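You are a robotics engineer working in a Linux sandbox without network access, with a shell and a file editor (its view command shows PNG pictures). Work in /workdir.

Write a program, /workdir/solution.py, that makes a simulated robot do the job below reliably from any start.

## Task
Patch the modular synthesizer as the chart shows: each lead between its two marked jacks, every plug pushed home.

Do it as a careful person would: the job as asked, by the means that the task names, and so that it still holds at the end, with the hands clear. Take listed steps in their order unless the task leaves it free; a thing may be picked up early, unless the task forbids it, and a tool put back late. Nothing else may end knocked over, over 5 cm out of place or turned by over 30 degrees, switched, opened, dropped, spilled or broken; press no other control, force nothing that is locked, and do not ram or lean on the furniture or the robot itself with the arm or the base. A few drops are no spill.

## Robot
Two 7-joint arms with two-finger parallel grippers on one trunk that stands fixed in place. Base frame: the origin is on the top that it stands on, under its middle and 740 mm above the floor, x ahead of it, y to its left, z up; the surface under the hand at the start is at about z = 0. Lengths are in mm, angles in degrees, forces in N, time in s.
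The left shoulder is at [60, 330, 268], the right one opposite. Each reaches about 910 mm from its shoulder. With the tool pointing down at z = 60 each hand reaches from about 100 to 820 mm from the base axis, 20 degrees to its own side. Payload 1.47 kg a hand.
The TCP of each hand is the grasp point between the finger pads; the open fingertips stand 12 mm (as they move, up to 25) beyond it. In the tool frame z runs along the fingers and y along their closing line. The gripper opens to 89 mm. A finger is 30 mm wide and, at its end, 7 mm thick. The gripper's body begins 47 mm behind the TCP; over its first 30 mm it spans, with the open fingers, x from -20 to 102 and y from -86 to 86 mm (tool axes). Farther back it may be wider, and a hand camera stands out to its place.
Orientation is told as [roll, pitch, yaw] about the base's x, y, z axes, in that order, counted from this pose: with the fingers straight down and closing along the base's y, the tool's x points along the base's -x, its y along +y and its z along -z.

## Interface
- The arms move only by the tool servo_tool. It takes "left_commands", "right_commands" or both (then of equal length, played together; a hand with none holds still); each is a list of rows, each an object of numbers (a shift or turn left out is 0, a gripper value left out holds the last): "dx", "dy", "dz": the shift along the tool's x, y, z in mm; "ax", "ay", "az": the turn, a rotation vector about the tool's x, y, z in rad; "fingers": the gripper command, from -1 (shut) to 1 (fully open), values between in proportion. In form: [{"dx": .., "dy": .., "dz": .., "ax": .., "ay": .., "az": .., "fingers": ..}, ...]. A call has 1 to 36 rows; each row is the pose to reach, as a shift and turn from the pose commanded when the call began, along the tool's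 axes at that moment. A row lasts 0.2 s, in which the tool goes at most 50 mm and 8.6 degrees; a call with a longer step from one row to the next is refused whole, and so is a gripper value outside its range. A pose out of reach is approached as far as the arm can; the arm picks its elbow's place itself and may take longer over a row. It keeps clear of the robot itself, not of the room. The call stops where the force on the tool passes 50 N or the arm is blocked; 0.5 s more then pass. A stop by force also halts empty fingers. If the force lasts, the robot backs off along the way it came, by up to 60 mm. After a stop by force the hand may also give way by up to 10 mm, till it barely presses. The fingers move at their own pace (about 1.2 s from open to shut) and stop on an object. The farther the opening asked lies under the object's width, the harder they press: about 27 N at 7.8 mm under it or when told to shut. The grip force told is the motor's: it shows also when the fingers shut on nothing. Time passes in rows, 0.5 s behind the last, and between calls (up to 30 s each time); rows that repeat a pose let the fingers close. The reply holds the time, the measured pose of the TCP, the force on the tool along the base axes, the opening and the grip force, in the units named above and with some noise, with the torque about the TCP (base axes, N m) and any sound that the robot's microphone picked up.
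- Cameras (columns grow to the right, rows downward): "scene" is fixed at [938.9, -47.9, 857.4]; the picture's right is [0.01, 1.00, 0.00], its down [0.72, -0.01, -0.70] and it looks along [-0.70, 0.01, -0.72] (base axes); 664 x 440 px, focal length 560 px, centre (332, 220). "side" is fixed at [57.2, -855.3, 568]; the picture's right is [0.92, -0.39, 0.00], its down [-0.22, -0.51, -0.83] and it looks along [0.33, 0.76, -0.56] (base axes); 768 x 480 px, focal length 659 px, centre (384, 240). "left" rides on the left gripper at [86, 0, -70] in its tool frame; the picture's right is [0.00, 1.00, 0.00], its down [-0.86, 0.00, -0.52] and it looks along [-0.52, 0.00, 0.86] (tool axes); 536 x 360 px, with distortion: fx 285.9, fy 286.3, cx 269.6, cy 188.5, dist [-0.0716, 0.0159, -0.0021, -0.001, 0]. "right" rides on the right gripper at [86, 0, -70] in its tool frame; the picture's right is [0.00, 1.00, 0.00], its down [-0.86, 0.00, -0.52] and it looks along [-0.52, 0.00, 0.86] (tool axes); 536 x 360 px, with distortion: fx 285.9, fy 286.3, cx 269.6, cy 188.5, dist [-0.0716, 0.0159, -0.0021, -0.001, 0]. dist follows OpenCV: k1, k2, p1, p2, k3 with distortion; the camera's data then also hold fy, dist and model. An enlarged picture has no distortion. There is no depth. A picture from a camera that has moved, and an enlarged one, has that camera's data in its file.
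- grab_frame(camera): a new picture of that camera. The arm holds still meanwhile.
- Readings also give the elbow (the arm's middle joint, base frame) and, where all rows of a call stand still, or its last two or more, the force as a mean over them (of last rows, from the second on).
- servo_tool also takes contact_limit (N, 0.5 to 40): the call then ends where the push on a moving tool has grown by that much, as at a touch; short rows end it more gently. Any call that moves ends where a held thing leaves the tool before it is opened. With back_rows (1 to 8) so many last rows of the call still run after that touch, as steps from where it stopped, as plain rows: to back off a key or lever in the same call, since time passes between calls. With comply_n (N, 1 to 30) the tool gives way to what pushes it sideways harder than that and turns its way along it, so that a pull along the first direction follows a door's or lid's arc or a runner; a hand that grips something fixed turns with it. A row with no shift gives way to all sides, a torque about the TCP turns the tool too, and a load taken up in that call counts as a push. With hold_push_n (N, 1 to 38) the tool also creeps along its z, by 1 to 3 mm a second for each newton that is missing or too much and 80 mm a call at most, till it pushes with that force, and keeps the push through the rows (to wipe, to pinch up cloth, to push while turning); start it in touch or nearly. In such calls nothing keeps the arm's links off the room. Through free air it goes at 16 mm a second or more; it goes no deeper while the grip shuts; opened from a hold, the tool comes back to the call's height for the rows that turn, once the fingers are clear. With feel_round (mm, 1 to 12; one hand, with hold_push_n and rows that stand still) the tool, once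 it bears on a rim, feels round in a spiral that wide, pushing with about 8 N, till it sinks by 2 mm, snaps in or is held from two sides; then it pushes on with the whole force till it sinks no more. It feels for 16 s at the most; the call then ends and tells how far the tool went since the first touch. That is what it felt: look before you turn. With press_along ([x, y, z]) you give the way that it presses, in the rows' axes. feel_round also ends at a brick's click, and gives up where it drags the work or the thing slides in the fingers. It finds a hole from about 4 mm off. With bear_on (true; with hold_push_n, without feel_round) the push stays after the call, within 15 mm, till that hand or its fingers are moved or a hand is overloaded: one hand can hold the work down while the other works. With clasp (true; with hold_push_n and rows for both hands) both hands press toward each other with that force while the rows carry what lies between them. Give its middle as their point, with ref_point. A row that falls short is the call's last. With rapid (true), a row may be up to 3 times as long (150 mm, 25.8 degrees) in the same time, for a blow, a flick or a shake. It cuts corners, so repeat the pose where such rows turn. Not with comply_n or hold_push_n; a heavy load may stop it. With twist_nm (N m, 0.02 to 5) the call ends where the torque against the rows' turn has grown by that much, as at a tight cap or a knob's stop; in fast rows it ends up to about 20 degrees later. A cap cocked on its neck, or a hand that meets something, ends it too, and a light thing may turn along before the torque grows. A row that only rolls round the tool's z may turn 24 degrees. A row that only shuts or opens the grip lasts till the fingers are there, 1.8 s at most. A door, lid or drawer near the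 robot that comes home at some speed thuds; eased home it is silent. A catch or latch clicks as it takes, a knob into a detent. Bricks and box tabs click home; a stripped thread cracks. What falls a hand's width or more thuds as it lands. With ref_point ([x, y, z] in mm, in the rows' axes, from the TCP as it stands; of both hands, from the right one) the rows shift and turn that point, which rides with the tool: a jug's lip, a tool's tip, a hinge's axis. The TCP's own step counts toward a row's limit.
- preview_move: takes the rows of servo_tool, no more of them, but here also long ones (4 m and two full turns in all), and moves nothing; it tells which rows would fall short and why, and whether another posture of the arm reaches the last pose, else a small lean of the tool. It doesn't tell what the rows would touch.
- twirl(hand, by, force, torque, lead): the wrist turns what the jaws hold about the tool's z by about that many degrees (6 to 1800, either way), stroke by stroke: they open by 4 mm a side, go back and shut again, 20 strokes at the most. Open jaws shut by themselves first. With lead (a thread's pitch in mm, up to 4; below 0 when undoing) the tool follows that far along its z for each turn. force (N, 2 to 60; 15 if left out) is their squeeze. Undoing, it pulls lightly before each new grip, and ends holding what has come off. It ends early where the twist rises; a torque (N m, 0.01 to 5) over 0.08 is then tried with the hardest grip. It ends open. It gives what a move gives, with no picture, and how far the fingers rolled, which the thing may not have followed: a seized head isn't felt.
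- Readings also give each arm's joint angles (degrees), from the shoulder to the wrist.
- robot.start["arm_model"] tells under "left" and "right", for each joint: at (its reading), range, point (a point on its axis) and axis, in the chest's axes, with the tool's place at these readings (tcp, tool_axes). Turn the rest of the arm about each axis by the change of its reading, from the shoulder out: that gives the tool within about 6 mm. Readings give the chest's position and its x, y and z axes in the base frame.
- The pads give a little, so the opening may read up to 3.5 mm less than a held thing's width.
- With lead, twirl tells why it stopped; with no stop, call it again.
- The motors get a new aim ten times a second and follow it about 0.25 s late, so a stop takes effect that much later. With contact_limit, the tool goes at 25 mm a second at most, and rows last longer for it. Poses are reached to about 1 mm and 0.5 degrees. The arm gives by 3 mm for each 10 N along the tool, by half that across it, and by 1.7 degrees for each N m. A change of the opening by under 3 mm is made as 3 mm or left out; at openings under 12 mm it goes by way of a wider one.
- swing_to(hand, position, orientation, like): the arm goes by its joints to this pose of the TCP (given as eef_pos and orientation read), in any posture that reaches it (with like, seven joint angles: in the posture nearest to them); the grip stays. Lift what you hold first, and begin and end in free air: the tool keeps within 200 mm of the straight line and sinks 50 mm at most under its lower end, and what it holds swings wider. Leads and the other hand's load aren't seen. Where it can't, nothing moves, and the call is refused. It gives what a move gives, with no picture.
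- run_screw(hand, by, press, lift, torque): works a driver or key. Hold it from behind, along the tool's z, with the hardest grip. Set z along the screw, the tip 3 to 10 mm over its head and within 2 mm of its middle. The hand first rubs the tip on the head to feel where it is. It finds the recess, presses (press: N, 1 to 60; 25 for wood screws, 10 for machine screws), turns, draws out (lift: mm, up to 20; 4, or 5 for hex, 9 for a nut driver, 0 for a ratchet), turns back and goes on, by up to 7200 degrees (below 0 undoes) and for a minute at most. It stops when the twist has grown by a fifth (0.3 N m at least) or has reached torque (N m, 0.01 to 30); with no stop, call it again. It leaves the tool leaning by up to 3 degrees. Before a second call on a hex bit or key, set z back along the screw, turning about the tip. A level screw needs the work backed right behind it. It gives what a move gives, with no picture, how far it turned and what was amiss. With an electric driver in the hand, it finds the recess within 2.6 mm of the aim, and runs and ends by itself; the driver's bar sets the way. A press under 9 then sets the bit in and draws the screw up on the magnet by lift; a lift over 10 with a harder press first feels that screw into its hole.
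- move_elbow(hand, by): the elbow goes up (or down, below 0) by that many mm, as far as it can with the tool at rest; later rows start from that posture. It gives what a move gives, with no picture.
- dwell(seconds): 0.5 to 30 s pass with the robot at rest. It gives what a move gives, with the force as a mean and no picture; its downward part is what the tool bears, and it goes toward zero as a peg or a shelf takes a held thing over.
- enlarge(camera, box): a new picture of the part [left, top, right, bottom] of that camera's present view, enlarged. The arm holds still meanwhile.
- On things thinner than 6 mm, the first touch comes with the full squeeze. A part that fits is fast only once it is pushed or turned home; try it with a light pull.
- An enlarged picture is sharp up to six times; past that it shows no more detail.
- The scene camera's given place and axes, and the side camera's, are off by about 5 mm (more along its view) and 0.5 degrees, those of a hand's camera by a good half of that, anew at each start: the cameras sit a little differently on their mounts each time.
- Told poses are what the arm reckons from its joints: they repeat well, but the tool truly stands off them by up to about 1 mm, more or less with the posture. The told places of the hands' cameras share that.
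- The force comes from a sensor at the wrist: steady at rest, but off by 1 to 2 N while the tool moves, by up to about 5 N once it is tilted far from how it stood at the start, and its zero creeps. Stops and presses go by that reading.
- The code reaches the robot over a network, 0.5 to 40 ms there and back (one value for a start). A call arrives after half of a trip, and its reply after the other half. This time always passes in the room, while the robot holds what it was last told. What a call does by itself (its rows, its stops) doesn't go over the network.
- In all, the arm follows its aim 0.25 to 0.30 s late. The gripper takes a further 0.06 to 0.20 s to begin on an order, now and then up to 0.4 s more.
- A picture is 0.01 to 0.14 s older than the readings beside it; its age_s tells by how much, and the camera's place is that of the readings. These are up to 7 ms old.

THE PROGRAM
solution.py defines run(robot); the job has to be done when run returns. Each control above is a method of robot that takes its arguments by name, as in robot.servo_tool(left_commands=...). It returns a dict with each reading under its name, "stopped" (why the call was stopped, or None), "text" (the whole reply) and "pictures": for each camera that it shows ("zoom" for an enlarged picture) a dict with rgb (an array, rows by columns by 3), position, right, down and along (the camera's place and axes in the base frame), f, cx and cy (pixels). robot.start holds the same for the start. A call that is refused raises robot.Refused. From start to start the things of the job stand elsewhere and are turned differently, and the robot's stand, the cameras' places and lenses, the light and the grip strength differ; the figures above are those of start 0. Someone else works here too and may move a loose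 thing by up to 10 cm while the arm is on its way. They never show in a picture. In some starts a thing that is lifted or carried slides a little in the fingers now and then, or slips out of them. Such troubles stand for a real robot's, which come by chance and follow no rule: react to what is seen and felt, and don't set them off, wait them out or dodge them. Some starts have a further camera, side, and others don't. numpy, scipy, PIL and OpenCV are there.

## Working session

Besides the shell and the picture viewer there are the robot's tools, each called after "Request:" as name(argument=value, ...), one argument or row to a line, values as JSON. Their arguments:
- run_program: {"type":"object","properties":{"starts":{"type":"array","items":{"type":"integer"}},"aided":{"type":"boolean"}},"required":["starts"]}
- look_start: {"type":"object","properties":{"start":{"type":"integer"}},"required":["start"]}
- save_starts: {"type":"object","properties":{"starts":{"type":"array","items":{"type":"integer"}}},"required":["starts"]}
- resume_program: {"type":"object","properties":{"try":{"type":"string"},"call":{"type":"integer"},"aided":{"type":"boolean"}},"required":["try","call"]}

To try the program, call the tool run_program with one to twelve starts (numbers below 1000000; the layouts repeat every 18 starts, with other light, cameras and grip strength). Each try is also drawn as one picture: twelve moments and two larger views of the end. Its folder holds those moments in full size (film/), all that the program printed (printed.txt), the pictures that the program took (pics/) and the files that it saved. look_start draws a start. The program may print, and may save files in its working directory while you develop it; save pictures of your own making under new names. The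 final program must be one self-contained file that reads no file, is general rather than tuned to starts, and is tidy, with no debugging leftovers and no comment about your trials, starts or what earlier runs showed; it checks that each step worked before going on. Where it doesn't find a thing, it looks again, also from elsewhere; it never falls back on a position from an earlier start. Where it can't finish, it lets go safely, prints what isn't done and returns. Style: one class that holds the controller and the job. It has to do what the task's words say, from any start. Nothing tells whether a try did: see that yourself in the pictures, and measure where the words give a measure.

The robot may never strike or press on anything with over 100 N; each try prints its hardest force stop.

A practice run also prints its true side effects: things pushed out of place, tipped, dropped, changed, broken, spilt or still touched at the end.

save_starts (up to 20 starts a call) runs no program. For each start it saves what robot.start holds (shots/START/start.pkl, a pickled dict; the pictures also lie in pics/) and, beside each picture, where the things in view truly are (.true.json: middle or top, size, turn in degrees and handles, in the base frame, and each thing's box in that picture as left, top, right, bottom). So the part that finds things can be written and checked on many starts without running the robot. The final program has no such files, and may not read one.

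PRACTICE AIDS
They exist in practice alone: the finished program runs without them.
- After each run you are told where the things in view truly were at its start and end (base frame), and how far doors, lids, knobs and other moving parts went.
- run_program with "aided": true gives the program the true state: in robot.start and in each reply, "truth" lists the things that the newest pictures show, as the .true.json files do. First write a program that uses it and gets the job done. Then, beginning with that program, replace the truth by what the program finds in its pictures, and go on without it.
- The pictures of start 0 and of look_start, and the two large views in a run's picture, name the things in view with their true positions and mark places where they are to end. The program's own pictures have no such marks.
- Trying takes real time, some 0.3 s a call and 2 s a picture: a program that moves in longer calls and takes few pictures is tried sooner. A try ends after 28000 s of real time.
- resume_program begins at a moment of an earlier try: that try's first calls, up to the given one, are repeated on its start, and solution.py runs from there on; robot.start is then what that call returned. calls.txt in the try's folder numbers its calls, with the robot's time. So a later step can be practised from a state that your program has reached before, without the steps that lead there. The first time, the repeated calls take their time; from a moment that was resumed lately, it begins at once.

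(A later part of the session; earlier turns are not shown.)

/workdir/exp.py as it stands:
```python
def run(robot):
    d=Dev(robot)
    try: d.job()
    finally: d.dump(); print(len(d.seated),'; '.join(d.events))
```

```bash
cd /workdir; ls; wc -l src/*.py dev_tail.py exp.py; cat src/00_head.py src/10_kin.py
```

```text
a1.py
a10.py
a2.py
a3.py
a4.py
a5.py
a6.py
a7.py
a8.py
a9.py
b.sh
base.py
body1.py
body2.py
c1.py
dev_tail.py
ed.py
exp.py
exp_full.py
exp_job.py
f1.py
f2.py
f3.py
f4.py
f5.py
g1.py
g2.py
h1.py
h10.py
h2.py
h3.py
h4.py
h5.py
h6.py
h7.py
h8.py
h9.py
k1.py
kin.py
m1.py
mkres.py
mont.py
off.py
p1.py
p2.py
p3.py
p4.py
pics
q1.py
q2.py
q3.py
q4.py
q5.py
runs
s1.py
shots
solution.py
src
src_v1
src_v2
src_v3
start0
strips.pkl
t1.py
v
  187 src/00_head.py
  198 src/10_kin.py
  194 src/20_motion.py
  228 src/30_see.py
  247 src/40_plug.py
  229 src/50_plan.py
  281 src/60_act.py
  105 dev_tail.py
    4 exp.py
 1673 total
"""Patch a modular synthesizer as its chart shows.

Both hand cameras are calibrated on the panel's jacks and the chart is read by colour.  Each plug
is then found in 3D, taken with a slanted hand, turned upright, measured in the fingers and pushed
home.  Lengths are in mm and forces in N; angles are in degrees unless they are joint angles.
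"""
import itertools
from types import SimpleNamespace as Record

import cv2
import numpy as np
from scipy.ndimage import distance_transform_edt, gaussian_filter1d, label, map_coordinates, maximum_filter
from scipy.optimize import least_squares
from scipy.spatial import cKDTree
from scipy.spatial.transform import Rotation

HANDS = ("left", "right")
SIDE = {"left": 1, "right": -1}
COLOURS = ("red", "blue", "yellow", "green")
UP = np.array([0.0, 0.0, 1.0])
TOOL_DOWN = np.diag([-1.0, 1.0, -1.0])

# The hand camera in the tool frame: its place, and its right, down and viewing axes as rows.
LENS = np.array([86.0, 0.0, -70.0])
LENS_AXES = np.array([[0.0, 1.0, 0.0], [-0.8557, 0.0, -0.5175], [-0.5175, 0.0, 0.8557]])

# The synthesizer, from the middle of its panel: x toward the knobs, y toward the LFO.
JACKS = {
    "LFO SINE": (-13, 168), "OSC RAMP": (-13, 104), "FILTER CUTOFF": (-13, 20),
    "ENV OUT": (-13, -64), "AMP LEVEL": (-13, -148), "LFO SQUARE": (-58, 168),
    "OSC PULSE": (-58, 104), "FILTER IN": (-58, 46), "FILTER OUT": (-58, -6),
    "ENV GATE": (-58, -64), "AMP IN": (-58, -122), "AMP OUT": (-58, -174),
}
LAYOUT = np.array([[x, y, 0.0] for x, y in JACKS.values()])
KNOBS = np.array([[62.0, y, 0.0] for y in (168, 104, 20, -64, -148)])
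CASE = np.array([93.0, 217.5])
PANEL_HEIGHT = 52.0
WASHER = 10.25
NUT = 1.5

# The chart, from the middle of its lower edge: across (to the left) and up its leaning face.
CHART_LEAN = 29.0
CHART_SIZE = np.array([425.0, 305.0])
CHART_MARKS = np.c_[0.98 * LAYOUT[:, 1], 206.0 + LAYOUT[:, 0]]
CHART_KEYS = np.array([[177.0, height] for height in (91, 68, 45, 22)])

# A plug, by distance from its tip: its collar, its coloured barrel and that one's middle, its end.
COLLAR, BARREL, MIDDLE, TAIL = 30.0, 38.0, 53.0, 80.0
RADIUS = 7.7
CORD = 390.0

# The depth at which a jack's spring resists most, and the height above home from which a plug is not home.
SPRING = 20.0
PROUD = 1.5

# Spots (distance from the tip, radius there, offset across) that show the plug's colour, and that do not.
PLUG_INSIDE = [(s, RADIUS, y) for s in (41, 47, 53, 59, 65) for y in (-5, 0, 5)] + [(71, 6, 0), (77, 4, 0), (84, 2, 0)]
PLUG_OUTSIDE = ([(s, 0, y) for s in (42, 53, 64) for y in (-10.5, 10.5)] + [(78, 0, -8), (78, 0, 8)]
                + [(34, RADIUS, y) for y in (-4, 0, 4)] + [(24, 3, 0), (16, 3, 0)])

# The plug's edges.  Pieces of its outline: distance and radius at both ends, number of spots.
# Hoops round it: distance, radius, number of spots, and whether it is lighter toward the tip.
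PLUG_OUTLINE = ((0.4, 1.85, 1.9, 2.95, 2), (3, 3.15, 6, 3.15, 2), (10, 3.15, 27, 3.15, 4), (32, 7.8, 37, 7.8, 3),
                (39, 7.95, 66, 7.95, 6), (68.6, 7.47, 73.4, 4.8, 7), (74.6, 4.4, 79.4, 3.65, 3))
PLUG_HOOPS = ((7.1, 3.2, 7, 1), (8.7, 3.2, 7, -1), (BARREL, 7.95, 15, 0))
PLUG_EDGES = np.array(
    [(s, radius, (r1 - r0) / (s1 - s0), side, 0, 0) for s0, r0, s1, r1, count in PLUG_OUTLINE
     for s, radius in np.linspace((s0, r0), (s1, r1), count) for side in (-1, 1)]
    + [(s, radius, 0, 0, angle, sign) for s, radius, count, sign in PLUG_HOOPS
       for angle in np.linspace(-1.1, 1.1, count)])

# Camera stations of the left hand, from the panel's middle: lens, target and spin about the vertical.
PANEL_STATIONS = (
    ((-70, -20, 320), (280, 0, 130), 15), ((-150, -30, 260), (10, 0, 0), 25),
    ((-130, -110, 250), (-20, 30, 0), 50), ((-60, -60, 270), (-35, 60, 0), 90),
    ((0, 70, 310), (-40, 110, 0), 120), ((20, -50, 280), (-50, -20, 0), 150),
    ((-60, 80, 380), (280, 30, 130), 30), ((-110, 60, 300), (-10, 70, 0), 60),
    ((-40, -100, 380), (280, -30, 130), 10), ((-60, -120, 320), (-20, -60, 0), 70),
)
TABLE_STATIONS = (
    ((-85, 60, 440), (-80, 100, 0), 40), ((40, 50, 440), (-35, 140, 0), 140),
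    ((20, 140, 440), (-50, 330, 0), 145), ((40, 200, 440), (50, 410, 0), 95),
    ((-60, 360, 440), (40, 450, 0), 115), ((-90, 230, 440), (0, 150, 0), 100),
)
OTHER_STATIONS = (
    ((-120, 0, 400), (-180, 0, 0), 70), ((0, -40, 480), (-140, 60, 0), 150),
    ((90, 100, 480), (110, 100, 0), 90), ((120, 330, 460), (120, 330, 0), 130),
    ((0, 470, 460), (-60, 520, 0), 150), ((-110, 150, 480), (-150, 230, 0), 120),
)
CHECK_STATIONS = (
    ((60, 380, 300), (-25, 90, 0), -105), ((-90, 360, 320), (-25, 90, 0), -75),
    ((-220, 0, 300), (-25, 90, 0), 25), ((-30, -160, 340), (-25, 90, 0), 90),
)

# The slants of the fingers to a plug with which it can be put into a jack, and those with which it can
# only be laid elsewhere; below 0 the camera is on the cord's side.  Their opening; where the hand waits.
SLANTS = (36, 45, 54, 62)
STEEP_SLANTS = (75, 90, 110, -65, -90, -110)
CORD_SLANTS = (50, 70, 90, 110, 130, -50, -70, -90, -110)
OPENING = 26.0
HOVER = 45.0
SKIM = 6.0
SHOULDER = 19.0
ATTEMPTS = 4
TABLE_REACH = 500.0
ROUNDS = 5

# How a plug may come to a jack: it goes down at a distance and bearing (from the hand's side), skims
# over the panel to some way beyond the jack, and comes back.
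ENTRIES = np.array([(0, 0, 0)] + list(itertools.product((45, 85, 125), (0, 45, -45, 90, -90, 180), (0, 30))), float)

# Posture: preferred joint angles, their weights, and the margin kept from the joints' ends.
EASY = np.radians([40.0, 0.0, 0.0, 120.0, 0.0, 80.0, 0.0])
EASY_WEIGHT = np.array([0.3, 0.7, 1.0, 0.5, 0.5, 0.5, 0.0])
JOINT_MARGIN = np.radians([20.0, 20.0, 20.0, 16.0, 20.0, 20.0, 18.0])


class Patcher:
    """The robot's controller and the patching job."""

    def __init__(self, robot):
        self.robot = robot
        self.state = robot.start
        self.random = np.random.default_rng(0)
        self.arm = {hand: self.arm_model(hand) for hand in HANDS}
        self.aim = {hand: self.pose(hand) for hand in HANDS}
        self.mount = {hand: np.zeros(6) for hand in HANDS}
        self.grey = {hand: np.median(self.chroma(robot.start["pictures"][hand]["rgb"]), (1, 2), keepdims=True)
                     for hand in HANDS}
        self.panel = {}
        self.chart = None
        self.patch = {}
        self.seated = {}
        self.proud = {}
        self.loose = []
        self.tried = []
        self.relaid = []
        self.entered = {jack: [] for jack in JACKS}
        self.cords = {}
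        self.held = {hand: None for hand in HANDS}
        self.snapped = False
        self.stops = 0

    # ---------------------------------------------------------------- geometry

    @staticmethod
    def unit(vector):
        return vector / (np.linalg.norm(vector, axis=-1, keepdims=True) + 1e-12)

    @staticmethod
    def turn(axis, degrees):
        return Rotation.from_euler(axis, degrees, degrees=True).as_matrix()

    @staticmethod
    def heading(degrees):
        angle = np.radians(degrees)
        return np.stack([np.cos(angle), np.sin(angle), np.zeros_like(angle)], -1)

    @staticmethod
    def angle(first, second):
        return np.degrees(np.arccos(np.clip(np.sum(first * second, -1), -1, 1)))

    @staticmethod
    def rod_distance(points, starts, ends):
        """Distances of points (n, 3) to line segments (k, 3), as an array (n, k)."""
        spans = ends - starts
        length = np.sum(spans * spans, 1) + 1e-9
        along = points @ spans.T - np.sum(starts * spans, 1)
        part = np.clip(along / length, 0, 1)
        square = np.sum(points * points, 1)[:, None] - 2 * points @ starts.T + np.sum(starts * starts, 1)
        return np.sqrt(np.maximum(square - part * (2 * along - part * length), 0))

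    def on_panel(self, local, hand=None):
        """Panel points in the base frame, as one arm reckons it or as both do on average."""
        panel = self.panel[hand] if hand else np.mean(list(self.panel.values()), 0)
        return panel[:3] + np.asarray(local, float) @ self.turn("z", panel[3]).T

    def to_panel(self, points):
        panel = np.mean(list(self.panel.values()), 0)
        return (points - panel[:3]) @ self.turn("z", panel[3])

    def mouth(self, jack, hand=None):
        return self.on_panel([*JACKS[jack], NUT], hand)

    def floor(self, hand):
        return self.panel[hand][2] - PANEL_HEIGHT if hand in self.panel else 0.0

    # ---------------------------------------------------------------- kinematics

    def arm_model(self, hand):
        model = self.state["arm_model"][hand]
        chest = np.array(self.state["chest position"])
        axes = self.unit(np.array(model["axis"]))
        return Record(at=np.radians(model["at"]), limits=np.radians(model["range"]), axes=axes,
                      points=np.array(model["point"]) + chest, tcp=np.array(model["tcp"]) + chest,
                      tool=Rotation.from_matrix(np.array(model["tool_axes"]).T).as_matrix(),
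                      cross=np.array([np.cross(np.eye(3), axis) for axis in axes]))

    def chain(self, hand, joints):
        """TCP, tool axes, joint places and joint axes for a batch of postures."""
        arm = self.arm[hand]
        change = np.atleast_2d(joints) - arm.at
        sin, cos = np.sin(change)[..., None, None], np.cos(change)[..., None, None]
        frame = np.tile(np.eye(3), (len(change), 1, 1))
        shift = np.zeros((len(change), 3))
        places, axes = [], []
        for i, cross in enumerate(arm.cross):
            places.append(frame @ arm.points[i] + shift)
            axes.append(frame @ arm.axes[i])
            frame = frame @ (np.eye(3) + sin[:, i] * cross + (1 - cos[:, i]) * (cross @ cross))
            shift = places[-1] - frame @ arm.points[i]
        return frame @ arm.tcp + shift, frame @ arm.tool, np.stack(places, 1), np.stack(axes, 1)

    def excess(self, hand, joints):
        """How far the joints stand inside the margin at their ends (signed)."""
        limits = self.arm[hand].limits
        return joints - np.clip(joints, limits[:, 0] + JOINT_MARGIN, limits[:, 1] - JOINT_MARGIN)

    def strain(self, hand, joints):
        return (np.sum((EASY_WEIGHT * (joints - EASY)) ** 2, -1) + 1.5 * np.exp(-5 * joints[..., 5] ** 2)
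                + np.sum((8 * self.excess(hand, joints)) ** 2, -1))

    def solve(self, hand, place, axes, joints, ease=True, steps=25):
        """Inverse kinematics for a batch; axes may be None.  Gives the joints and which are exact."""
        joints = np.array(np.atleast_2d(joints), float)
        limits = self.arm[hand].limits + np.radians([4, -4])
        for step in range(steps + 1):
            tcp, tool, places, pivots = self.chain(hand, joints)
            error = (place - tcp) / 300
            jacobian = np.cross(pivots, tcp[:, None] - places) / 300
            if axes is not None:
                rest = axes @ tool.transpose(0, 2, 1)
                spin = (rest - rest.transpose(0, 2, 1))[:, [2, 0, 1], [1, 2, 0]] / 2
                size = np.arctan2(np.linalg.norm(spin, axis=1), (np.trace(rest, axis1=1, axis2=2) - 1) / 2)
                error = np.c_[error, self.unit(spin) * size[:, None]]
                jacobian = np.concatenate([jacobian, pivots], 2)
            if step == steps:
                return joints, np.linalg.norm(error, axis=1) < 0.006
            excess = self.excess(hand, joints)
            pull = 1e-4 * ease * EASY_WEIGHT ** 2
            wall = 3e-3 * (excess != 0)
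            damping = 1e-4 + 0.01 * np.sum(error * error, 1, keepdims=True)
            normal = jacobian @ jacobian.transpose(0, 2, 1) + (pull + wall + damping)[:, None] * np.eye(7)
            slope = (jacobian @ error[..., None])[..., 0] - pull * (joints - EASY) - wall * excess
            move = np.linalg.solve(normal, slope[..., None])[..., 0]
            move /= np.maximum(1, np.abs(move).max(1, keepdims=True) / 0.5)
            joints = np.clip(joints + move, limits[:, 0], limits[:, 1])

    def postures(self, hand, poses):
        """The distinct easy postures for each pose, as (index of the pose, joints)."""
        if not poses:
            return np.zeros(0, int), np.zeros((0, 7))
        seeds = np.radians([[40, 0, 0, 130, roll, 70, spin] for roll in (-70, 0, 70) for spin in (-130, 0, 130)])
        owner = np.repeat(np.arange(len(poses)), len(seeds))
        place, axes = (np.array(part)[owner] for part in zip(*poses))
        joints = np.tile(seeds, (len(poses), 1))
        reach = place - 200 * axes[:, :, 2] - self.arm[hand].points[0]
        joints[:, 0] = np.arctan2(reach[:, 1], reach[:, 0]) * self.arm[hand].axes[0, 2]
        joints, exact = self.solve(hand, place, axes, joints)
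        strain = self.strain(hand, joints)
        kept = []
        for i in sorted(np.flatnonzero(exact & (strain < 7)), key=lambda i: (owner[i], strain[i])):
            twins = [k for k in kept[-len(seeds):] if owner[k] == owner[i]]
            if all(np.abs(joints[k] - joints[i]).max() > 0.7 for k in twins):
                kept.append(i)
        return owner[kept], joints[kept]

    # ---------------------------------------------------------------- clearance

    @staticmethod
    def hand_balls(width):
        """The gripper as balls (x, y, z, radius with its margin) in the tool frame."""
        y = width / 2
        paired = [(x, y + 3.5, z, 3) for x in (-12.5, 12.5) for z in (22, 11, 0, -11)]
        paired += [(0, y + 3.5, 22, 3), (0, y + 7, 9, 8), (0, y + 7, -7, 8), (0, y + 11, -22, 15),
                   (0, 22, -38, 17), (0, y + 28, -35, 12), (0, y + 43, -46, 13), (0, 52, -62, 13),
                   (-13, 40, -58, 15), (13, 40, -58, 15), (0, 28, -72, 29), (0, 23, -102, 34),
                   (0, 17, -135, 40), (-48, 9, -88, 14), (-48, 9, -112, 14)]
        single = [(0, 0, -68, 30), (92, 0, -82, 24), (72, 0, -97, 13), (55, 0, -108, 13),
                  (0, 0, -172, 54), (0, 0, -208, 54), (0, 0, -243, 58)]
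        paired = np.array(paired, float)
        return np.r_[paired, paired * [1, -1, 1, 1], single]

    def tool_balls(self, width, plug=None):
        balls = self.hand_balls(width)
        if plug is None:
            return balls
        spots = ((3, 5), (17, 5), (37, 9), (52, 9), (66, 9), (82, 6))
        return np.r_[balls, [[*(plug.tip - s * plug.axis), radius] for s, radius in spots]]

    def body(self, hand, joints, balls):
        """Centres (postures, balls, 3) and radii of the tool's balls followed by the arm's."""
        tcp, tool, places, _ = self.chain(hand, joints)
        centres = tcp[:, None] + balls[:, :3] @ tool.transpose(0, 2, 1)
        elbow, wrist = places[:, 3], places[:, 5]
        arm = [wrist + (elbow - wrist) * part for part in (0, 0.2, 0.4, 0.6, 0.8, 1)]
        radii = np.r_[balls[:, 3], 65, 60, 60, 65, 70, 75]
        return np.concatenate([centres, np.stack(arm, 1)], 1), radii, places

    def obstacles(self, hand, spare=None):
        """Boxes, rods and cords that this hand has to keep clear of, but for one spared plug or jack."""
        boxes, rods = [], [([0, 0, 0], [0, 0, 1200], 25), ([0, 0, 0], [0, 0, 45], 55)]
        for arm in self.arm.values():
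            foot = arm.points[0] * [1, 1, 0]
            rods.append((foot, arm.points[0], 69))
        other = HANDS[hand == "left"]
        tcp, tool, places, _ = (part[0] for part in self.chain(other, self.joints(other)))
        wrist = tcp - 243 * tool[:, 2]
        rods += [(places[1], places[3], 100), (places[3], places[5], 75), (places[5], wrist, 70),
                 (wrist, tcp - 30 * tool[:, 2], 85), (wrist, tcp + tool @ LENS, 45)]
        if self.panel:
            own = hand if hand in self.panel else None
            frame = self.on_panel(np.eye(3), own) - self.on_panel(np.zeros(3), own)
            boxes.append((self.on_panel([0, 0, -50], own), frame, np.r_[CASE, 50]))
            boxes += [(self.on_panel([0, end * (CASE[1] - 6), -46], own), frame, np.r_[CASE[0], 6, 50])
                      for end in (-1, 1)]
            rods += [(knob, knob + 14 * UP, 14) for knob in self.on_panel(KNOBS, own)]
            rods += [(self.mouth(jack, own), self.mouth(jack, own) + 48 * UP, 10)
                     for jack in self.seated if jack != spare]
        if self.chart is not None:
            frame = self.chart_frame(self.chart)
            middle = self.on_chart(self.chart, [0, CHART_SIZE[1] / 2]) + 60 * frame[2]
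            boxes.append((middle, frame, np.r_[CHART_SIZE / 2 + 10, 70]))
        rods += [(plug.tip - 25 * plug.axis, plug.tip - 70 * plug.axis, 8)
                 for plug in self.loose if plug is not spare]
        starts, ends, radii = (np.array(part, float) for part in zip(*rods))
        cords = []
        for colour, points in self.cords.items():
            if isinstance(spare, Record) and spare.colour == colour:
                points = points[self.beside(points, spare) > 12]
            cords.append(points)
        return Record(boxes=boxes, starts=starts, ends=ends, radii=radii, floor=self.floor(hand),
                      cords=self.cloud(cords))

    @staticmethod
    def cloud(parts):
        return cKDTree(np.concatenate([np.full((1, 3), -1000.0), *parts]))

    def room(self, points, world):
        """Signed distance from points to the nearest obstacle."""
        flat = points.reshape(-1, 3)
        distance = (self.rod_distance(flat, world.starts, world.ends) - world.radii).min(1)
        distance = np.minimum(distance, flat[:, 2] - world.floor)
        for middle, frame, half in world.boxes:
            beyond = np.abs((flat - middle) @ frame.T) - half
            outside = np.linalg.norm(np.maximum(beyond, 0), axis=1)
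            distance = np.minimum(distance, outside + np.minimum(beyond.max(1), 0))
        return distance.reshape(points.shape[:-1])

    @staticmethod
    def cord_press(centres, radii, world):
        """How deep balls press into the cords that were seen."""
        return np.maximum(radii + 4 - world.cords.query(centres, distance_upper_bound=80)[0], 0)

    def snag(self, hand, joints, held):
        """For each posture, by how much a held plug's cord would be pulled taut or run through the hand."""
        tcp, tool = self.chain(hand, joints)[:2]
        tail = held.tip - (TAIL + held.behind) * held.axis
        anchor = np.einsum("nj,nji->ni", held.anchor - tcp, tool)
        parts = np.linspace(0.3, 0.9, 7)[:, None, None]
        cord = (1 - parts ** 2) * tail - 220 * parts * (1 - parts) * held.axis + parts ** 2 * anchor
        apart = self.rod_distance(cord.reshape(-1, 3), np.array([[0, 0, -45.0], [0, 0, -90]]),
                                  np.array([[0, 0, -243.0], [100, 0, -82]])).reshape(len(parts), len(tcp), -1)
        stretch = np.linalg.norm(anchor - tail + 40 * held.axis, axis=1) - (CORD - 130 - held.behind)
        return np.maximum(48 - apart.min((0, 2)), 0) + held.tied * np.maximum(stretch, 0)

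    @staticmethod
    def arch(mouth, anchor):
        """Points all over the space that a cord may take up between a plug just put in and its anchor."""
        part = np.linspace(0, 1, 30)[:, None]
        rise = 660 * part * (1 - part) * UP
        line = mouth + 20 * UP + (anchor - mouth) * part ** 2 * (3 - 2 * part) + rise
        leans = np.array([[0, 0, 0], [1, 0, -0.3], [-1, 0, -0.3], [0, 1, -0.3], [0, -1, -0.3]])
        return np.concatenate([line + 0.3 * lean * rise[:, 2:] for lean in leans])

    def gaps(self, hand, joints, balls, world):
        """For each posture the gaps of all balls to hard things, and how deep they press into cords."""
        centres, radii, places = self.body(hand, joints, balls)
        gaps = self.room(centres, world) - radii
        tool = centres[:, :len(balls)]
        shoulder, span = places[:, 1:2], places[:, 3:4] - places[:, 1:2]
        part = np.clip(np.sum((tool - shoulder) * span, 2) / np.sum(span * span, 2), 0, 1)
        own = np.linalg.norm(tool - shoulder - part[..., None] * span, axis=2) - 63 - balls[:, 3]
        gaps[:, :len(balls)] = np.minimum(gaps[:, :len(balls)], own)
        return gaps, self.cord_press(centres, radii, world).max(1)
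```

```bash
cd /workdir; cat src/20_motion.py src/30_see.py
```

```text
    # ---------------------------------------------------------------- motion

    def call(self, control, **arguments):
        reply = getattr(self.robot, control)(**arguments)
        if "left_eef_pos" in reply:
            self.state = reply
        self.snapped |= "snap" in reply["text"]
        self.stops += bool(reply.get("stopped"))
        return reply

    def pose(self, hand):
        axes = Rotation.from_euler("xyz", self.state[hand + "_orientation"], degrees=True).as_matrix()
        return np.array(self.state[hand + "_eef_pos"], float), axes @ TOOL_DOWN

    def joints(self, hand):
        return np.radians(self.state[hand + "_joint angles"])

    def width(self, hand):
        return self.state[hand + "_grip_width"]

    def force(self, hand):
        return np.array(self.state[hand + "_wrist_force"], float)

    def grip(self, hand, width):
        """Set the opening; 0 shuts the fingers with full force."""
        self.call("servo_tool", **{hand + "_commands": [{"fingers": float(width / 44.5 - 1)}]})

    def row(self, hand, place, axes):
        """The servo row that takes the tool from where it was last sent to a pose."""
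        origin, frame = self.aim[hand]
        values = np.r_[(place - origin) @ frame, Rotation.from_matrix(frame.T @ axes).as_rotvec()]
        return dict(zip(("dx", "dy", "dz", "ax", "ay", "az"), values.tolist()))

    def possible(self, hand, pose):
        """Whether the robot finds a posture for a pose that keeps clear of its own body."""
        reply = self.call("preview_move", **{hand + "_commands": [self.row(hand, *pose)]})
        return "no clear posture" not in reply["text"]

    def follow(self, hand, poses, limit=None, step=20.0):
        """Move the tool along straight lines through poses.  False if it was stopped or fell short."""
        dense, (last_place, last_axes) = [], self.aim[hand]
        for place, axes in poses:
            spin = Rotation.from_matrix(last_axes.T @ axes).as_rotvec()
            count = int(max(np.linalg.norm(place - last_place) / step, np.linalg.norm(spin) / 0.1)) + 1
            dense += [(last_place + (place - last_place) * part,
                       last_axes @ Rotation.from_rotvec(spin * part).as_matrix())
                      for part in np.arange(1, count + 1) / count]
            last_place, last_axes = place, axes
        options = {"contact_limit": float(limit)} if limit else {}
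        while dense:
            batch, dense = dense[:30], dense[30:]
            reply = self.call("servo_tool", **{hand + "_commands": [self.row(hand, *pose) for pose in batch]}, **options)
            self.aim[hand] = batch[-1]
            short = np.linalg.norm(self.pose(hand)[0] - batch[-1][0]) - 0.45 * np.linalg.norm(self.force(hand))
            if reply["stopped"] or short > 4:
                self.aim[hand] = self.pose(hand)
                return False
        return True

    def shift(self, hand, offset, limit=None, step=20.0):
        place, axes = self.aim[hand]
        return self.follow(hand, [(place + offset, axes)], limit, step)

    def swing(self, hand, joints, pose):
        """Go by the joints to a posture.  False if that is refused or stopped."""
        orientation = Rotation.from_matrix(pose[1] @ TOOL_DOWN).as_euler("xyz", degrees=True)
        try:
            reply = self.call("swing_to", hand=hand, position=pose[0].tolist(),
                              orientation=orientation.tolist(), like=np.degrees(joints).tolist())
        except self.robot.Refused:
            return False
        arrived = not reply["stopped"] and np.linalg.norm(self.pose(hand)[0] - pose[0]) < 4
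        self.aim[hand] = pose if arrived else self.pose(hand)
        return arrived

    def route(self, hand, start, goal, balls, world):
        """Four postures from start to goal that keep clear of things, or None; two are found by sampling."""
        parts = np.linspace(0, 3, 37)
        blend = np.maximum(0, 1 - np.abs(parts[:, None] - np.arange(4)))
        end_gaps = self.gaps(hand, np.array([start, goal]), balls, world)[0]
        least = np.minimum(0, end_gaps.min(0))
        wanted = np.minimum(25, end_gaps.min(0) + 60 * np.minimum(parts, 3 - parts)[:, None])
        limits = self.arm[hand].limits + np.radians([6, -6])

        def judge(vias):
            knots = np.concatenate([np.tile(start, (len(vias), 1, 1)), vias, np.tile(goal, (len(vias), 1, 1))], 1)
            joints = (blend @ knots).reshape(-1, 7)
            gaps, press = self.gaps(hand, joints, balls, world)
            gaps = gaps.reshape(len(vias), len(parts), -1)
            tcp = self.chain(hand, joints)[0]
            stride = np.linalg.norm(np.diff(tcp.reshape(len(vias), -1, 3), axis=1), axis=2)
            hit = np.maximum(least - gaps, 0).max((1, 2))
            near = np.maximum(wanted - gaps, 0).max(2)
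            if self.held[hand]:
                near = near + self.snag(hand, joints, self.held[hand]).reshape(len(vias), -1)
            trouble = near + 0.5 * press.reshape(len(vias), -1)
            cost = (20 * hit + np.sum((trouble[:, 1:] + trouble[:, :-1]) * (stride + 5), 1) / 100
                    + stride.sum(1) / 40 + 4 * np.linalg.norm(np.diff(knots, axis=1), axis=2).sum(1))
            return cost, hit, trouble.max(1)

        straight = start + (goal - start) * np.array([[1 / 3], [2 / 3]])
        cost, hit, trouble = judge(straight[None])
        if hit[0] == 0 and trouble[0] < 1:
            return np.array([start, *straight, goal])
        ends = self.chain(hand, np.array([start, goal]))[0]
        bends = np.array([[x, 0, z] for x in (0, -80, 80) for z in (0, 60, 130, 220)], float)
        places = np.concatenate([ends[0] + (ends[1] - ends[0]) * np.array([[part], [1 - part]]) + bends[:, None]
                                 for part in (0.1, 1 / 3)])
        vias = self.solve(hand, places.reshape(-1, 3), None, np.tile(straight, (len(places), 1)), False, 8)[0]
        vias = np.r_[straight[None], vias.reshape(-1, 2, 7)]
        for spread in (0.2, 0.2, 0.15, 0.12, 0.1, 0.07, 0.05, 0.04):
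            best = vias[np.argsort(judge(vias)[0])[:4]]
            noise = self.random.normal(0, spread, (28, 2, 7)) * (self.random.random((28, 2, 7)) < 0.4)
            vias = np.clip(np.r_[best, np.tile(best, (7, 1, 1)) + noise], limits[:, 0], limits[:, 1])
        cost, hit, _ = judge(vias)
        return np.array([start, *vias[cost.argmin()], goal]) if hit[cost.argmin()] < 1 else None

    def travel(self, hand, goal, pose, spare=None):
        """Take the hand to a posture; where it may brush a cord it goes slowly and stops at a pull."""
        balls = self.tool_balls(self.width(hand), self.held[hand])
        world = self.obstacles(hand, spare)
        knots = self.route(hand, self.joints(hand), goal, balls, world)
        if knots is None:
            return False
        if np.allclose(np.diff(knots, 2, axis=0), 0):
            knots = knots[[0, -1]]
        for first, last in zip(knots, knots[1:]):
            ends = self.chain(hand, np.array([first, last]))[0]
            pieces = int(max(np.abs(last - first).max() / 2.2, np.linalg.norm(ends[1] - ends[0]) / 250)) + 1
            for piece in range(pieces):
                joints = first + (last - first) * np.linspace(piece, piece + 1, 13)[:, None] / pieces
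                poses = list(zip(*self.chain(hand, joints)[:2]))
                if np.allclose(joints[-1], goal):
                    poses[-1] = pose
                if not self.leg(hand, joints, poses, self.risky(hand, joints, balls, world)):
                    return False
        return True

    def risky(self, hand, joints, balls, world):
        """Whether the hand may brush or pull a cord in one of these postures."""
        tcp, held = self.chain(hand, joints)[0], self.held[hand]
        tops = self.cloud(self.mouth(jack)[None] + 50 * UP for jack in [*self.seated, *self.proud])
        return (self.gaps(hand, joints, balls, world)[1].max() > 0 or tops.query(tcp[0])[0] < 160
                or bool(held) and self.snag(hand, joints, held).max() > 10)

    def leg(self, hand, joints, poses, guarded):
        """One piece of a route, by the joints in free air and by guarded rows among cords."""
        if not guarded:
            if self.swing(hand, joints[-1], poses[-1]):
                return True
            if np.abs(self.joints(hand) - joints[0]).max() > 0.3:
                return False
        for i in (4, 8, 12):
            if not self.follow(hand, poses[i - 3:i + 1], limit=5) and self.state["stopped"]:
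                self.follow(hand, [poses[i - 4]], limit=7)
                return False
            astray = np.linalg.norm(self.pose(hand)[0] - poses[i][0]) > 4
            if astray or np.abs(self.joints(hand) - joints[i]).max() > 0.35:
                if not self.swing(hand, joints[i], poses[i]) and astray:
                    return False
        return True

    def reach(self, hand, poses):
        """Take the hand to the first of these poses that it can get to."""
        balls = self.tool_balls(self.width(hand), self.held[hand])
        for pose in poses:
            joints = self.postures(hand, [pose])[1]
            if not len(joints):
                continue
            joints = joints[self.gaps(hand, joints, balls, self.obstacles(hand))[0].min(1) > 5]
            cost = self.strain(hand, joints) + 0.5 * np.abs(joints - self.joints(hand)).max(1, initial=0)
            for i in np.argsort(cost)[:2]:
                stops = self.stops
                if self.travel(hand, joints[i], pose):
                    return True
                if self.stops > stops:
                    self.wriggle(hand)
        return False

    def wriggle(self, hand):
        """Try to slip the empty hand out of a cord: roll it, and draw it back along its fingers."""
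        place, axes = self.aim[hand]
        self.grip(hand, self.random.choice([14, 50]))
        self.follow(hand, [(place, axes @ self.turn("z", self.random.uniform(-60, 60)))], limit=6)
        self.shift(hand, -50 * axes[:, 2], limit=6)
        self.grip(hand, OPENING)

    def viewpoint(self, lens, target, spin=0.0):
        """The tool pose with its camera at lens, looking at target; spin turns it about the vertical."""
        along = self.unit(np.asarray(target, float) - lens)
        right = self.unit(np.cross(self.heading(spin), along))
        axes = Rotation.from_matrix(np.c_[right, np.cross(along, right), along] @ LENS_AXES).as_matrix()
        return lens - axes @ LENS, axes

    # ---------------------------------------------------------------- pictures

    def look(self, hand, points=None):
        """A picture from the hand's camera, enlarged around points if these are given."""
        if points is None:
            picture = self.call("grab_frame", camera=hand)["pictures"][hand]
        else:
            pixels = self.project(self.whole_view(hand), points)
            size = np.array(self.robot.start["pictures"][hand]["rgb"].shape[1::-1], float)
            half = size / 2 * np.clip(np.max(np.ptp(pixels, axis=0) / size), 1 / 6, 1)
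            middle = np.clip((pixels.min(0) + pixels.max(0)) / 2, half, size - half)
            box = np.r_[middle - half, middle + half].round().astype(int).tolist()
            picture = self.call("enlarge", camera=hand, box=box)["pictures"]["zoom"]
        return self.view(hand, picture, np.array([picture[key] for key in ("right", "down", "along")]),
                         np.array(picture["position"]))

    def whole_view(self, hand):
        """The camera as it stands now, without a new picture."""
        place, axes = self.pose(hand)
        return self.view(hand, self.robot.start["pictures"][hand], LENS_AXES @ axes.T, place + axes @ LENS)

    def view(self, hand, picture, axes, place):
        return Record(hand=hand, rgb=picture["rgb"], told_place=place, told_axes=axes, width=self.width(hand),
                      focus=np.array([picture["f"], picture.get("fy", picture["f"])]), maps={},
                      centre=np.array([picture["cx"], picture["cy"]]), dist=picture.get("dist"))

    def camera(self, view):
        """Place and axes of a view's camera, corrected for the way it sits on its mount."""
        mount = self.mount[view.hand]
        return (view.told_place + mount[:3] @ view.told_axes,
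                Rotation.from_rotvec(mount[3:]).as_matrix() @ view.told_axes)

    def project(self, view, points):
        """Pixels of points; those far outside the lens's field come out far outside the picture."""
        place, axes = self.camera(view)
        local = (points - place) @ axes.T
        depth = np.maximum(local[..., 2], 1e-3)
        x, y = np.clip(local[..., 0] / depth, -1.6, 1.6), np.clip(local[..., 1] / depth, -1.6, 1.6)
        if view.dist is not None:
            k1, k2, p1, p2, k3 = view.dist
            square = x * x + y * y
            scale = 1 + square * (k1 + square * (k2 + square * k3))
            x, y = (x * scale + 2 * p1 * x * y + p2 * (square + 2 * x * x),
                    y * scale + 2 * p2 * x * y + p1 * (square + 2 * y * y))
        return np.stack([x, y], -1) * view.focus + view.centre

    def rays(self, view, pixels):
        matrix = np.array([[view.focus[0], 0, view.centre[0]], [0, view.focus[1], view.centre[1]], [0, 0, 1]])
        flat = cv2.undistortPoints(np.array(pixels, float).reshape(-1, 1, 2), matrix, view.dist)[:, 0]
        return self.unit(np.c_[flat, np.ones(len(flat))] @ self.camera(view)[1])

    def sample(self, view, name, points):
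        """Values of one of a view's maps at points in space; nan where they are out of sight."""
        pixels = self.project(view, points)
        return map_coordinates(self.layer(view, name), [pixels[..., 1], pixels[..., 0]], order=1, cval=np.nan)

    @staticmethod
    def chroma(rgb):
        """Log ratios of red and of blue to green."""
        red, green, blue = np.log(rgb + 8.0).transpose(2, 0, 1)
        return np.array([red - green, blue - green], np.float32)

    def layer(self, view, name):
        """A map of a picture: log brightness ('light'), a channel's root, or how much it is of a colour."""
        if not view.maps:
            rgb = cv2.GaussianBlur(view.rgb.astype(np.float32), (0, 0), 0.6)
            warm, cold = self.chroma(rgb) - self.grey[view.hand]
            tints = {"red": (warm + np.minimum(cold, -0.2 * cold) - 0.22) / 0.4,
                     "blue": np.maximum(np.minimum((-warm - 0.09) / 0.17, (cold + 0.4 * warm) / 0.15),
                                        (cold - 2 * np.maximum(warm, 0) - 0.85) / 0.3),
                     "yellow": (-cold - np.abs(warm - 0.1) - 0.17) / 0.35,
                     "green": np.minimum((-warm - 0.1) / 0.25, (-cold - 0.4 * warm) / 0.2)}
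            view.maps = {colour: np.clip(tint, 0, 1) for colour, tint in tints.items()}
            view.maps["any"] = np.max(list(view.maps.values()), 0)
            view.maps["light"] = np.log(rgb.mean(2) + 8)
            view.maps.update(zip("RGB", np.sqrt(rgb + 4).transpose(2, 0, 1).copy()))
            if view.width > 20:
                hidden = self.finger_mask(view)
                for layer in view.maps.values():
                    layer[hidden] = np.nan
        return view.maps[name]

    def finger_mask(self, view):
        """The pixels that the view's own fingers cover."""
        mask = np.zeros(view.rgb.shape[:2], np.uint8)
        axes = view.told_axes.T @ LENS_AXES
        y = view.width / 2
        tip = 25 - 13 * (view.width / 89) ** 4
        blocks = (((-15, 15), (y + 0.5, y + 7), (tip - 40, tip)), ((-8, 8), (y + 7, y + 14), (tip - 45, tip - 7)),
                  ((-14, 14), (y + 3, y + 21), (tip - 62, tip - 40)), ((-8, 8), (y + 14, y + 52), (tip - 72, tip - 50)))
        for block in blocks:
            corners = np.stack(np.meshgrid(*block), -1).reshape(-1, 3)
            for side in (-1, 1):
                pixels = self.project(view, view.told_place + (corners * [1, side, 1] - LENS) @ axes.T)
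                cv2.fillConvexPoly(mask, cv2.convexHull(pixels.round().astype(np.int32)), 1)
        return mask > 0

    # ---------------------------------------------------------------- the synthesizer and the chart

    def ring_contrast(self, view, centres):
        """How well each point stands in the middle of a jack's dark washer on the light panel."""
        spokes = self.heading(np.arange(0, 360, 22.5))
        around = centres[..., None, :]
        contrast = (self.sample(view, "light", around + (WASHER + 2.5) * spokes)
                    - self.sample(view, "light", around + (WASHER - 1.2) * spokes))
        return np.sort(np.nan_to_num(contrast, nan=-1), -1)[..., 3]

    def find_panel(self, view):
        """The panel's pose (x, y, z, yaw) from the pattern of its jacks, or None."""
        step = 2.0
        xs, ys = np.arange(60, 560, step), np.arange(-500, 500, step)
        grid = np.stack(np.meshgrid(xs, ys, [PANEL_HEIGHT], indexing="ij"), -1)[:, :, 0]
        rings = maximum_filter(np.clip(self.ring_contrast(view, grid), 0, 0.25), 5)
        best, pose = 1.5, None
        for yaw in np.arange(-60, 60.1, 1.5):
            offsets = np.rint(LAYOUT @ self.turn("z", yaw).T / step).astype(int)
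            score = cv2.blur(sum(np.roll(rings, -offset[:2], (0, 1)) for offset in offsets), (3, 3))
            if score.max() > best:
                best, pose = score.max(), np.r_[grid[np.unravel_index(score.argmax(), score.shape)], yaw]
        return pose

    def find_jacks(self, view, span):
        """The jacks that a view shows within span of their expected places, as (index, pixel)."""
        steps = np.arange(-span, span + 0.1, 1.0)
        nearby = np.stack(np.meshgrid(steps, steps, [0]), -1).reshape(-1, 3)
        spokes = self.heading(np.arange(0, 360, 11.25))
        radii = WASHER + np.arange(-1.5, 2.1, 0.1)
        design = np.c_[spokes[:, :2], np.ones(len(spokes))]
        found = []
        for index, centre in enumerate(self.on_panel(LAYOUT, view.hand)):
            contrast = self.ring_contrast(view, centre + nearby)
            if contrast.max() < 0.1:
                continue
            centre = centre + nearby[contrast.argmax()]
            for _ in range(3):
                light = np.exp(self.sample(view, "light", centre + radii[:, None, None] * spokes))
                rise = np.nan_to_num(np.gradient(light, axis=0)).clip(0) ** 3
                edge = radii @ rise / (rise.sum(0) + 1e-9)
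                fit = np.linalg.lstsq(design, edge, rcond=None)[0]
                centre = centre + [fit[0], fit[1], 0]
            if np.std(edge - design @ fit) < 0.3 and abs(fit[2] - WASHER) < 0.8:
                found.append((index, self.project(view, centre)))
        return found

    def adjust(self, hand, views):
        """Fit the camera's mount and the panel's pose to the jacks in views.  True if that fits well."""
        for span in (8, 3):
            sightings = [(view, *map(np.array, zip(*found))) for view in views
                         if (found := self.find_jacks(view, span))]
            if sum(len(indices) >= 4 for _, indices, _ in sightings) < 3:
                return False

            def misfit(values):
                self.mount[hand], self.panel[hand] = values[:6] * [1, 1, 1, 0.01, 0.01, 0.01], values[6:]
                jacks = self.on_panel(LAYOUT, hand)
                errors = [(self.project(view, jacks[indices]) - pixels).ravel() for view, indices, pixels in sightings]
                priors = np.r_[values[:6] * [0.1, 0.1, 0.1, 0.5, 0.5, 0.5], 4 * (values[8] - PANEL_HEIGHT)]
                return np.concatenate([*errors, priors])

            start = np.r_[self.mount[hand] * [1, 1, 1, 100, 100, 100], self.panel[hand]]
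            errors = misfit(least_squares(misfit, start, loss="soft_l1", f_scale=0.4).x)
        return np.median(np.abs(errors)) < 0.5

    def chart_frame(self, chart):
        """Rows: across the chart to the left, up its face, and into it."""
        return (self.turn("z", chart[2]) @ self.turn("y", CHART_LEAN))[:, [1, 2, 0]].T

    def on_chart(self, chart, local):
        return np.array([chart[0], chart[1], 0]) + np.asarray(local, float) @ self.chart_frame(chart)[:2]

    def read_chart(self, views):
        """Find the chart by its coloured marks and read which jacks each lead joins.  True if it is clear."""
        marks = np.r_[CHART_KEYS, CHART_MARKS]
        spot = np.array([[0, 0], [5, 0], [-5, 0], [0, 5], [0, -5]])

        def tint(name, points):
            values = np.array([self.sample(view, name, points) for view in views])
            return np.nansum(values, 0) / np.maximum(np.isfinite(values).sum(0), 1)

        chart = np.r_[self.on_panel([200, 0, 0])[:2], np.mean(list(self.panel.values()), 0)[3]]
        for span, step, swing, spots in ((160, 8, 3.0, spot[:1]), (8, 2, 0.5, spot), (3, 1, 0.25, spot)):
            steps = np.arange(-span, span + 0.1, step)
            shifts = np.stack(np.meshgrid(steps, steps, [0]), -1).reshape(-1, 3)
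            best = -1
            for yaw in chart[2] + swing * np.arange(-8, 9):
                points = self.on_chart([*chart[:2], yaw], marks[:, None] + spots) + shifts[:, None, None]
                score = tint("any", points).mean(2).sum(1)
                if score.max() > best:
                    best, found = score.max(), np.r_[chart[:2] + shifts[score.argmax(), :2], yaw]
            chart = found
        points = self.on_chart(chart, CHART_MARKS[:, None] + spot)
        patch = {colour: [jack for jack, value in zip(JACKS, tint(colour, points).mean(1)) if value > 0.55]
                 for colour in COLOURS}
        if best < 8 or any(len(jacks) != 2 for jacks in patch.values()) or self.patch not in ({}, patch):
            return False
        self.chart, self.patch = chart, patch
        return True

    def park(self, hand):
        """Raise the hand over its own side of the table, looking down at it."""
        lenses = [np.array([x, SIDE[hand] * y, z]) for z in (490.0, 540.0) for y in (440, 500) for x in (340, 390)]
        return self.reach(hand, [self.viewpoint(lens, lens * [1, 0.9, 0], 90 * SIDE[hand]) for lens in lenses])

    def visit(self, hand, station):
        """Take the camera to a station (lens, target, spin), which is told for the left hand."""
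        lens, target = self.on_panel(np.array(station[:2]) * [1, SIDE[hand], 1])
        shifts = np.array([[0, 0, 0], [40, 0, 0], [-40, 0, 0], [0, 0, 50]])
        return self.reach(hand, [self.viewpoint(lens + shift, target, SIDE[hand] * station[2]) for shift in shifts])

    def calibrate(self, hand):
        """Look at the panel from several sides, to learn its pose and the camera's mount."""
        for x, y in ((250, 20), (250, 200), (350, -100), (200, -200)):
            if self.panel:
                break
            lens = np.array([x, SIDE[hand] * y, 440.0])
            if self.reach(hand, [self.viewpoint(lens, lens * [1, 1, 0] + [50, 0, 0], 15 * SIDE[hand])]):
                pose = self.find_panel(self.look(hand))
                if pose is not None:
                    self.panel[hand] = pose
        if not self.panel:
            return False
        self.panel[hand] = np.mean(list(self.panel.values()), 0)
        views = []
        for count, station in enumerate(PANEL_STATIONS, 1):
            views += [self.look(hand)] if self.visit(hand, station) else []
            if count >= 6 and self.adjust(hand, views) and (self.patch or self.read_chart(views)):
                return True
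        return False
```

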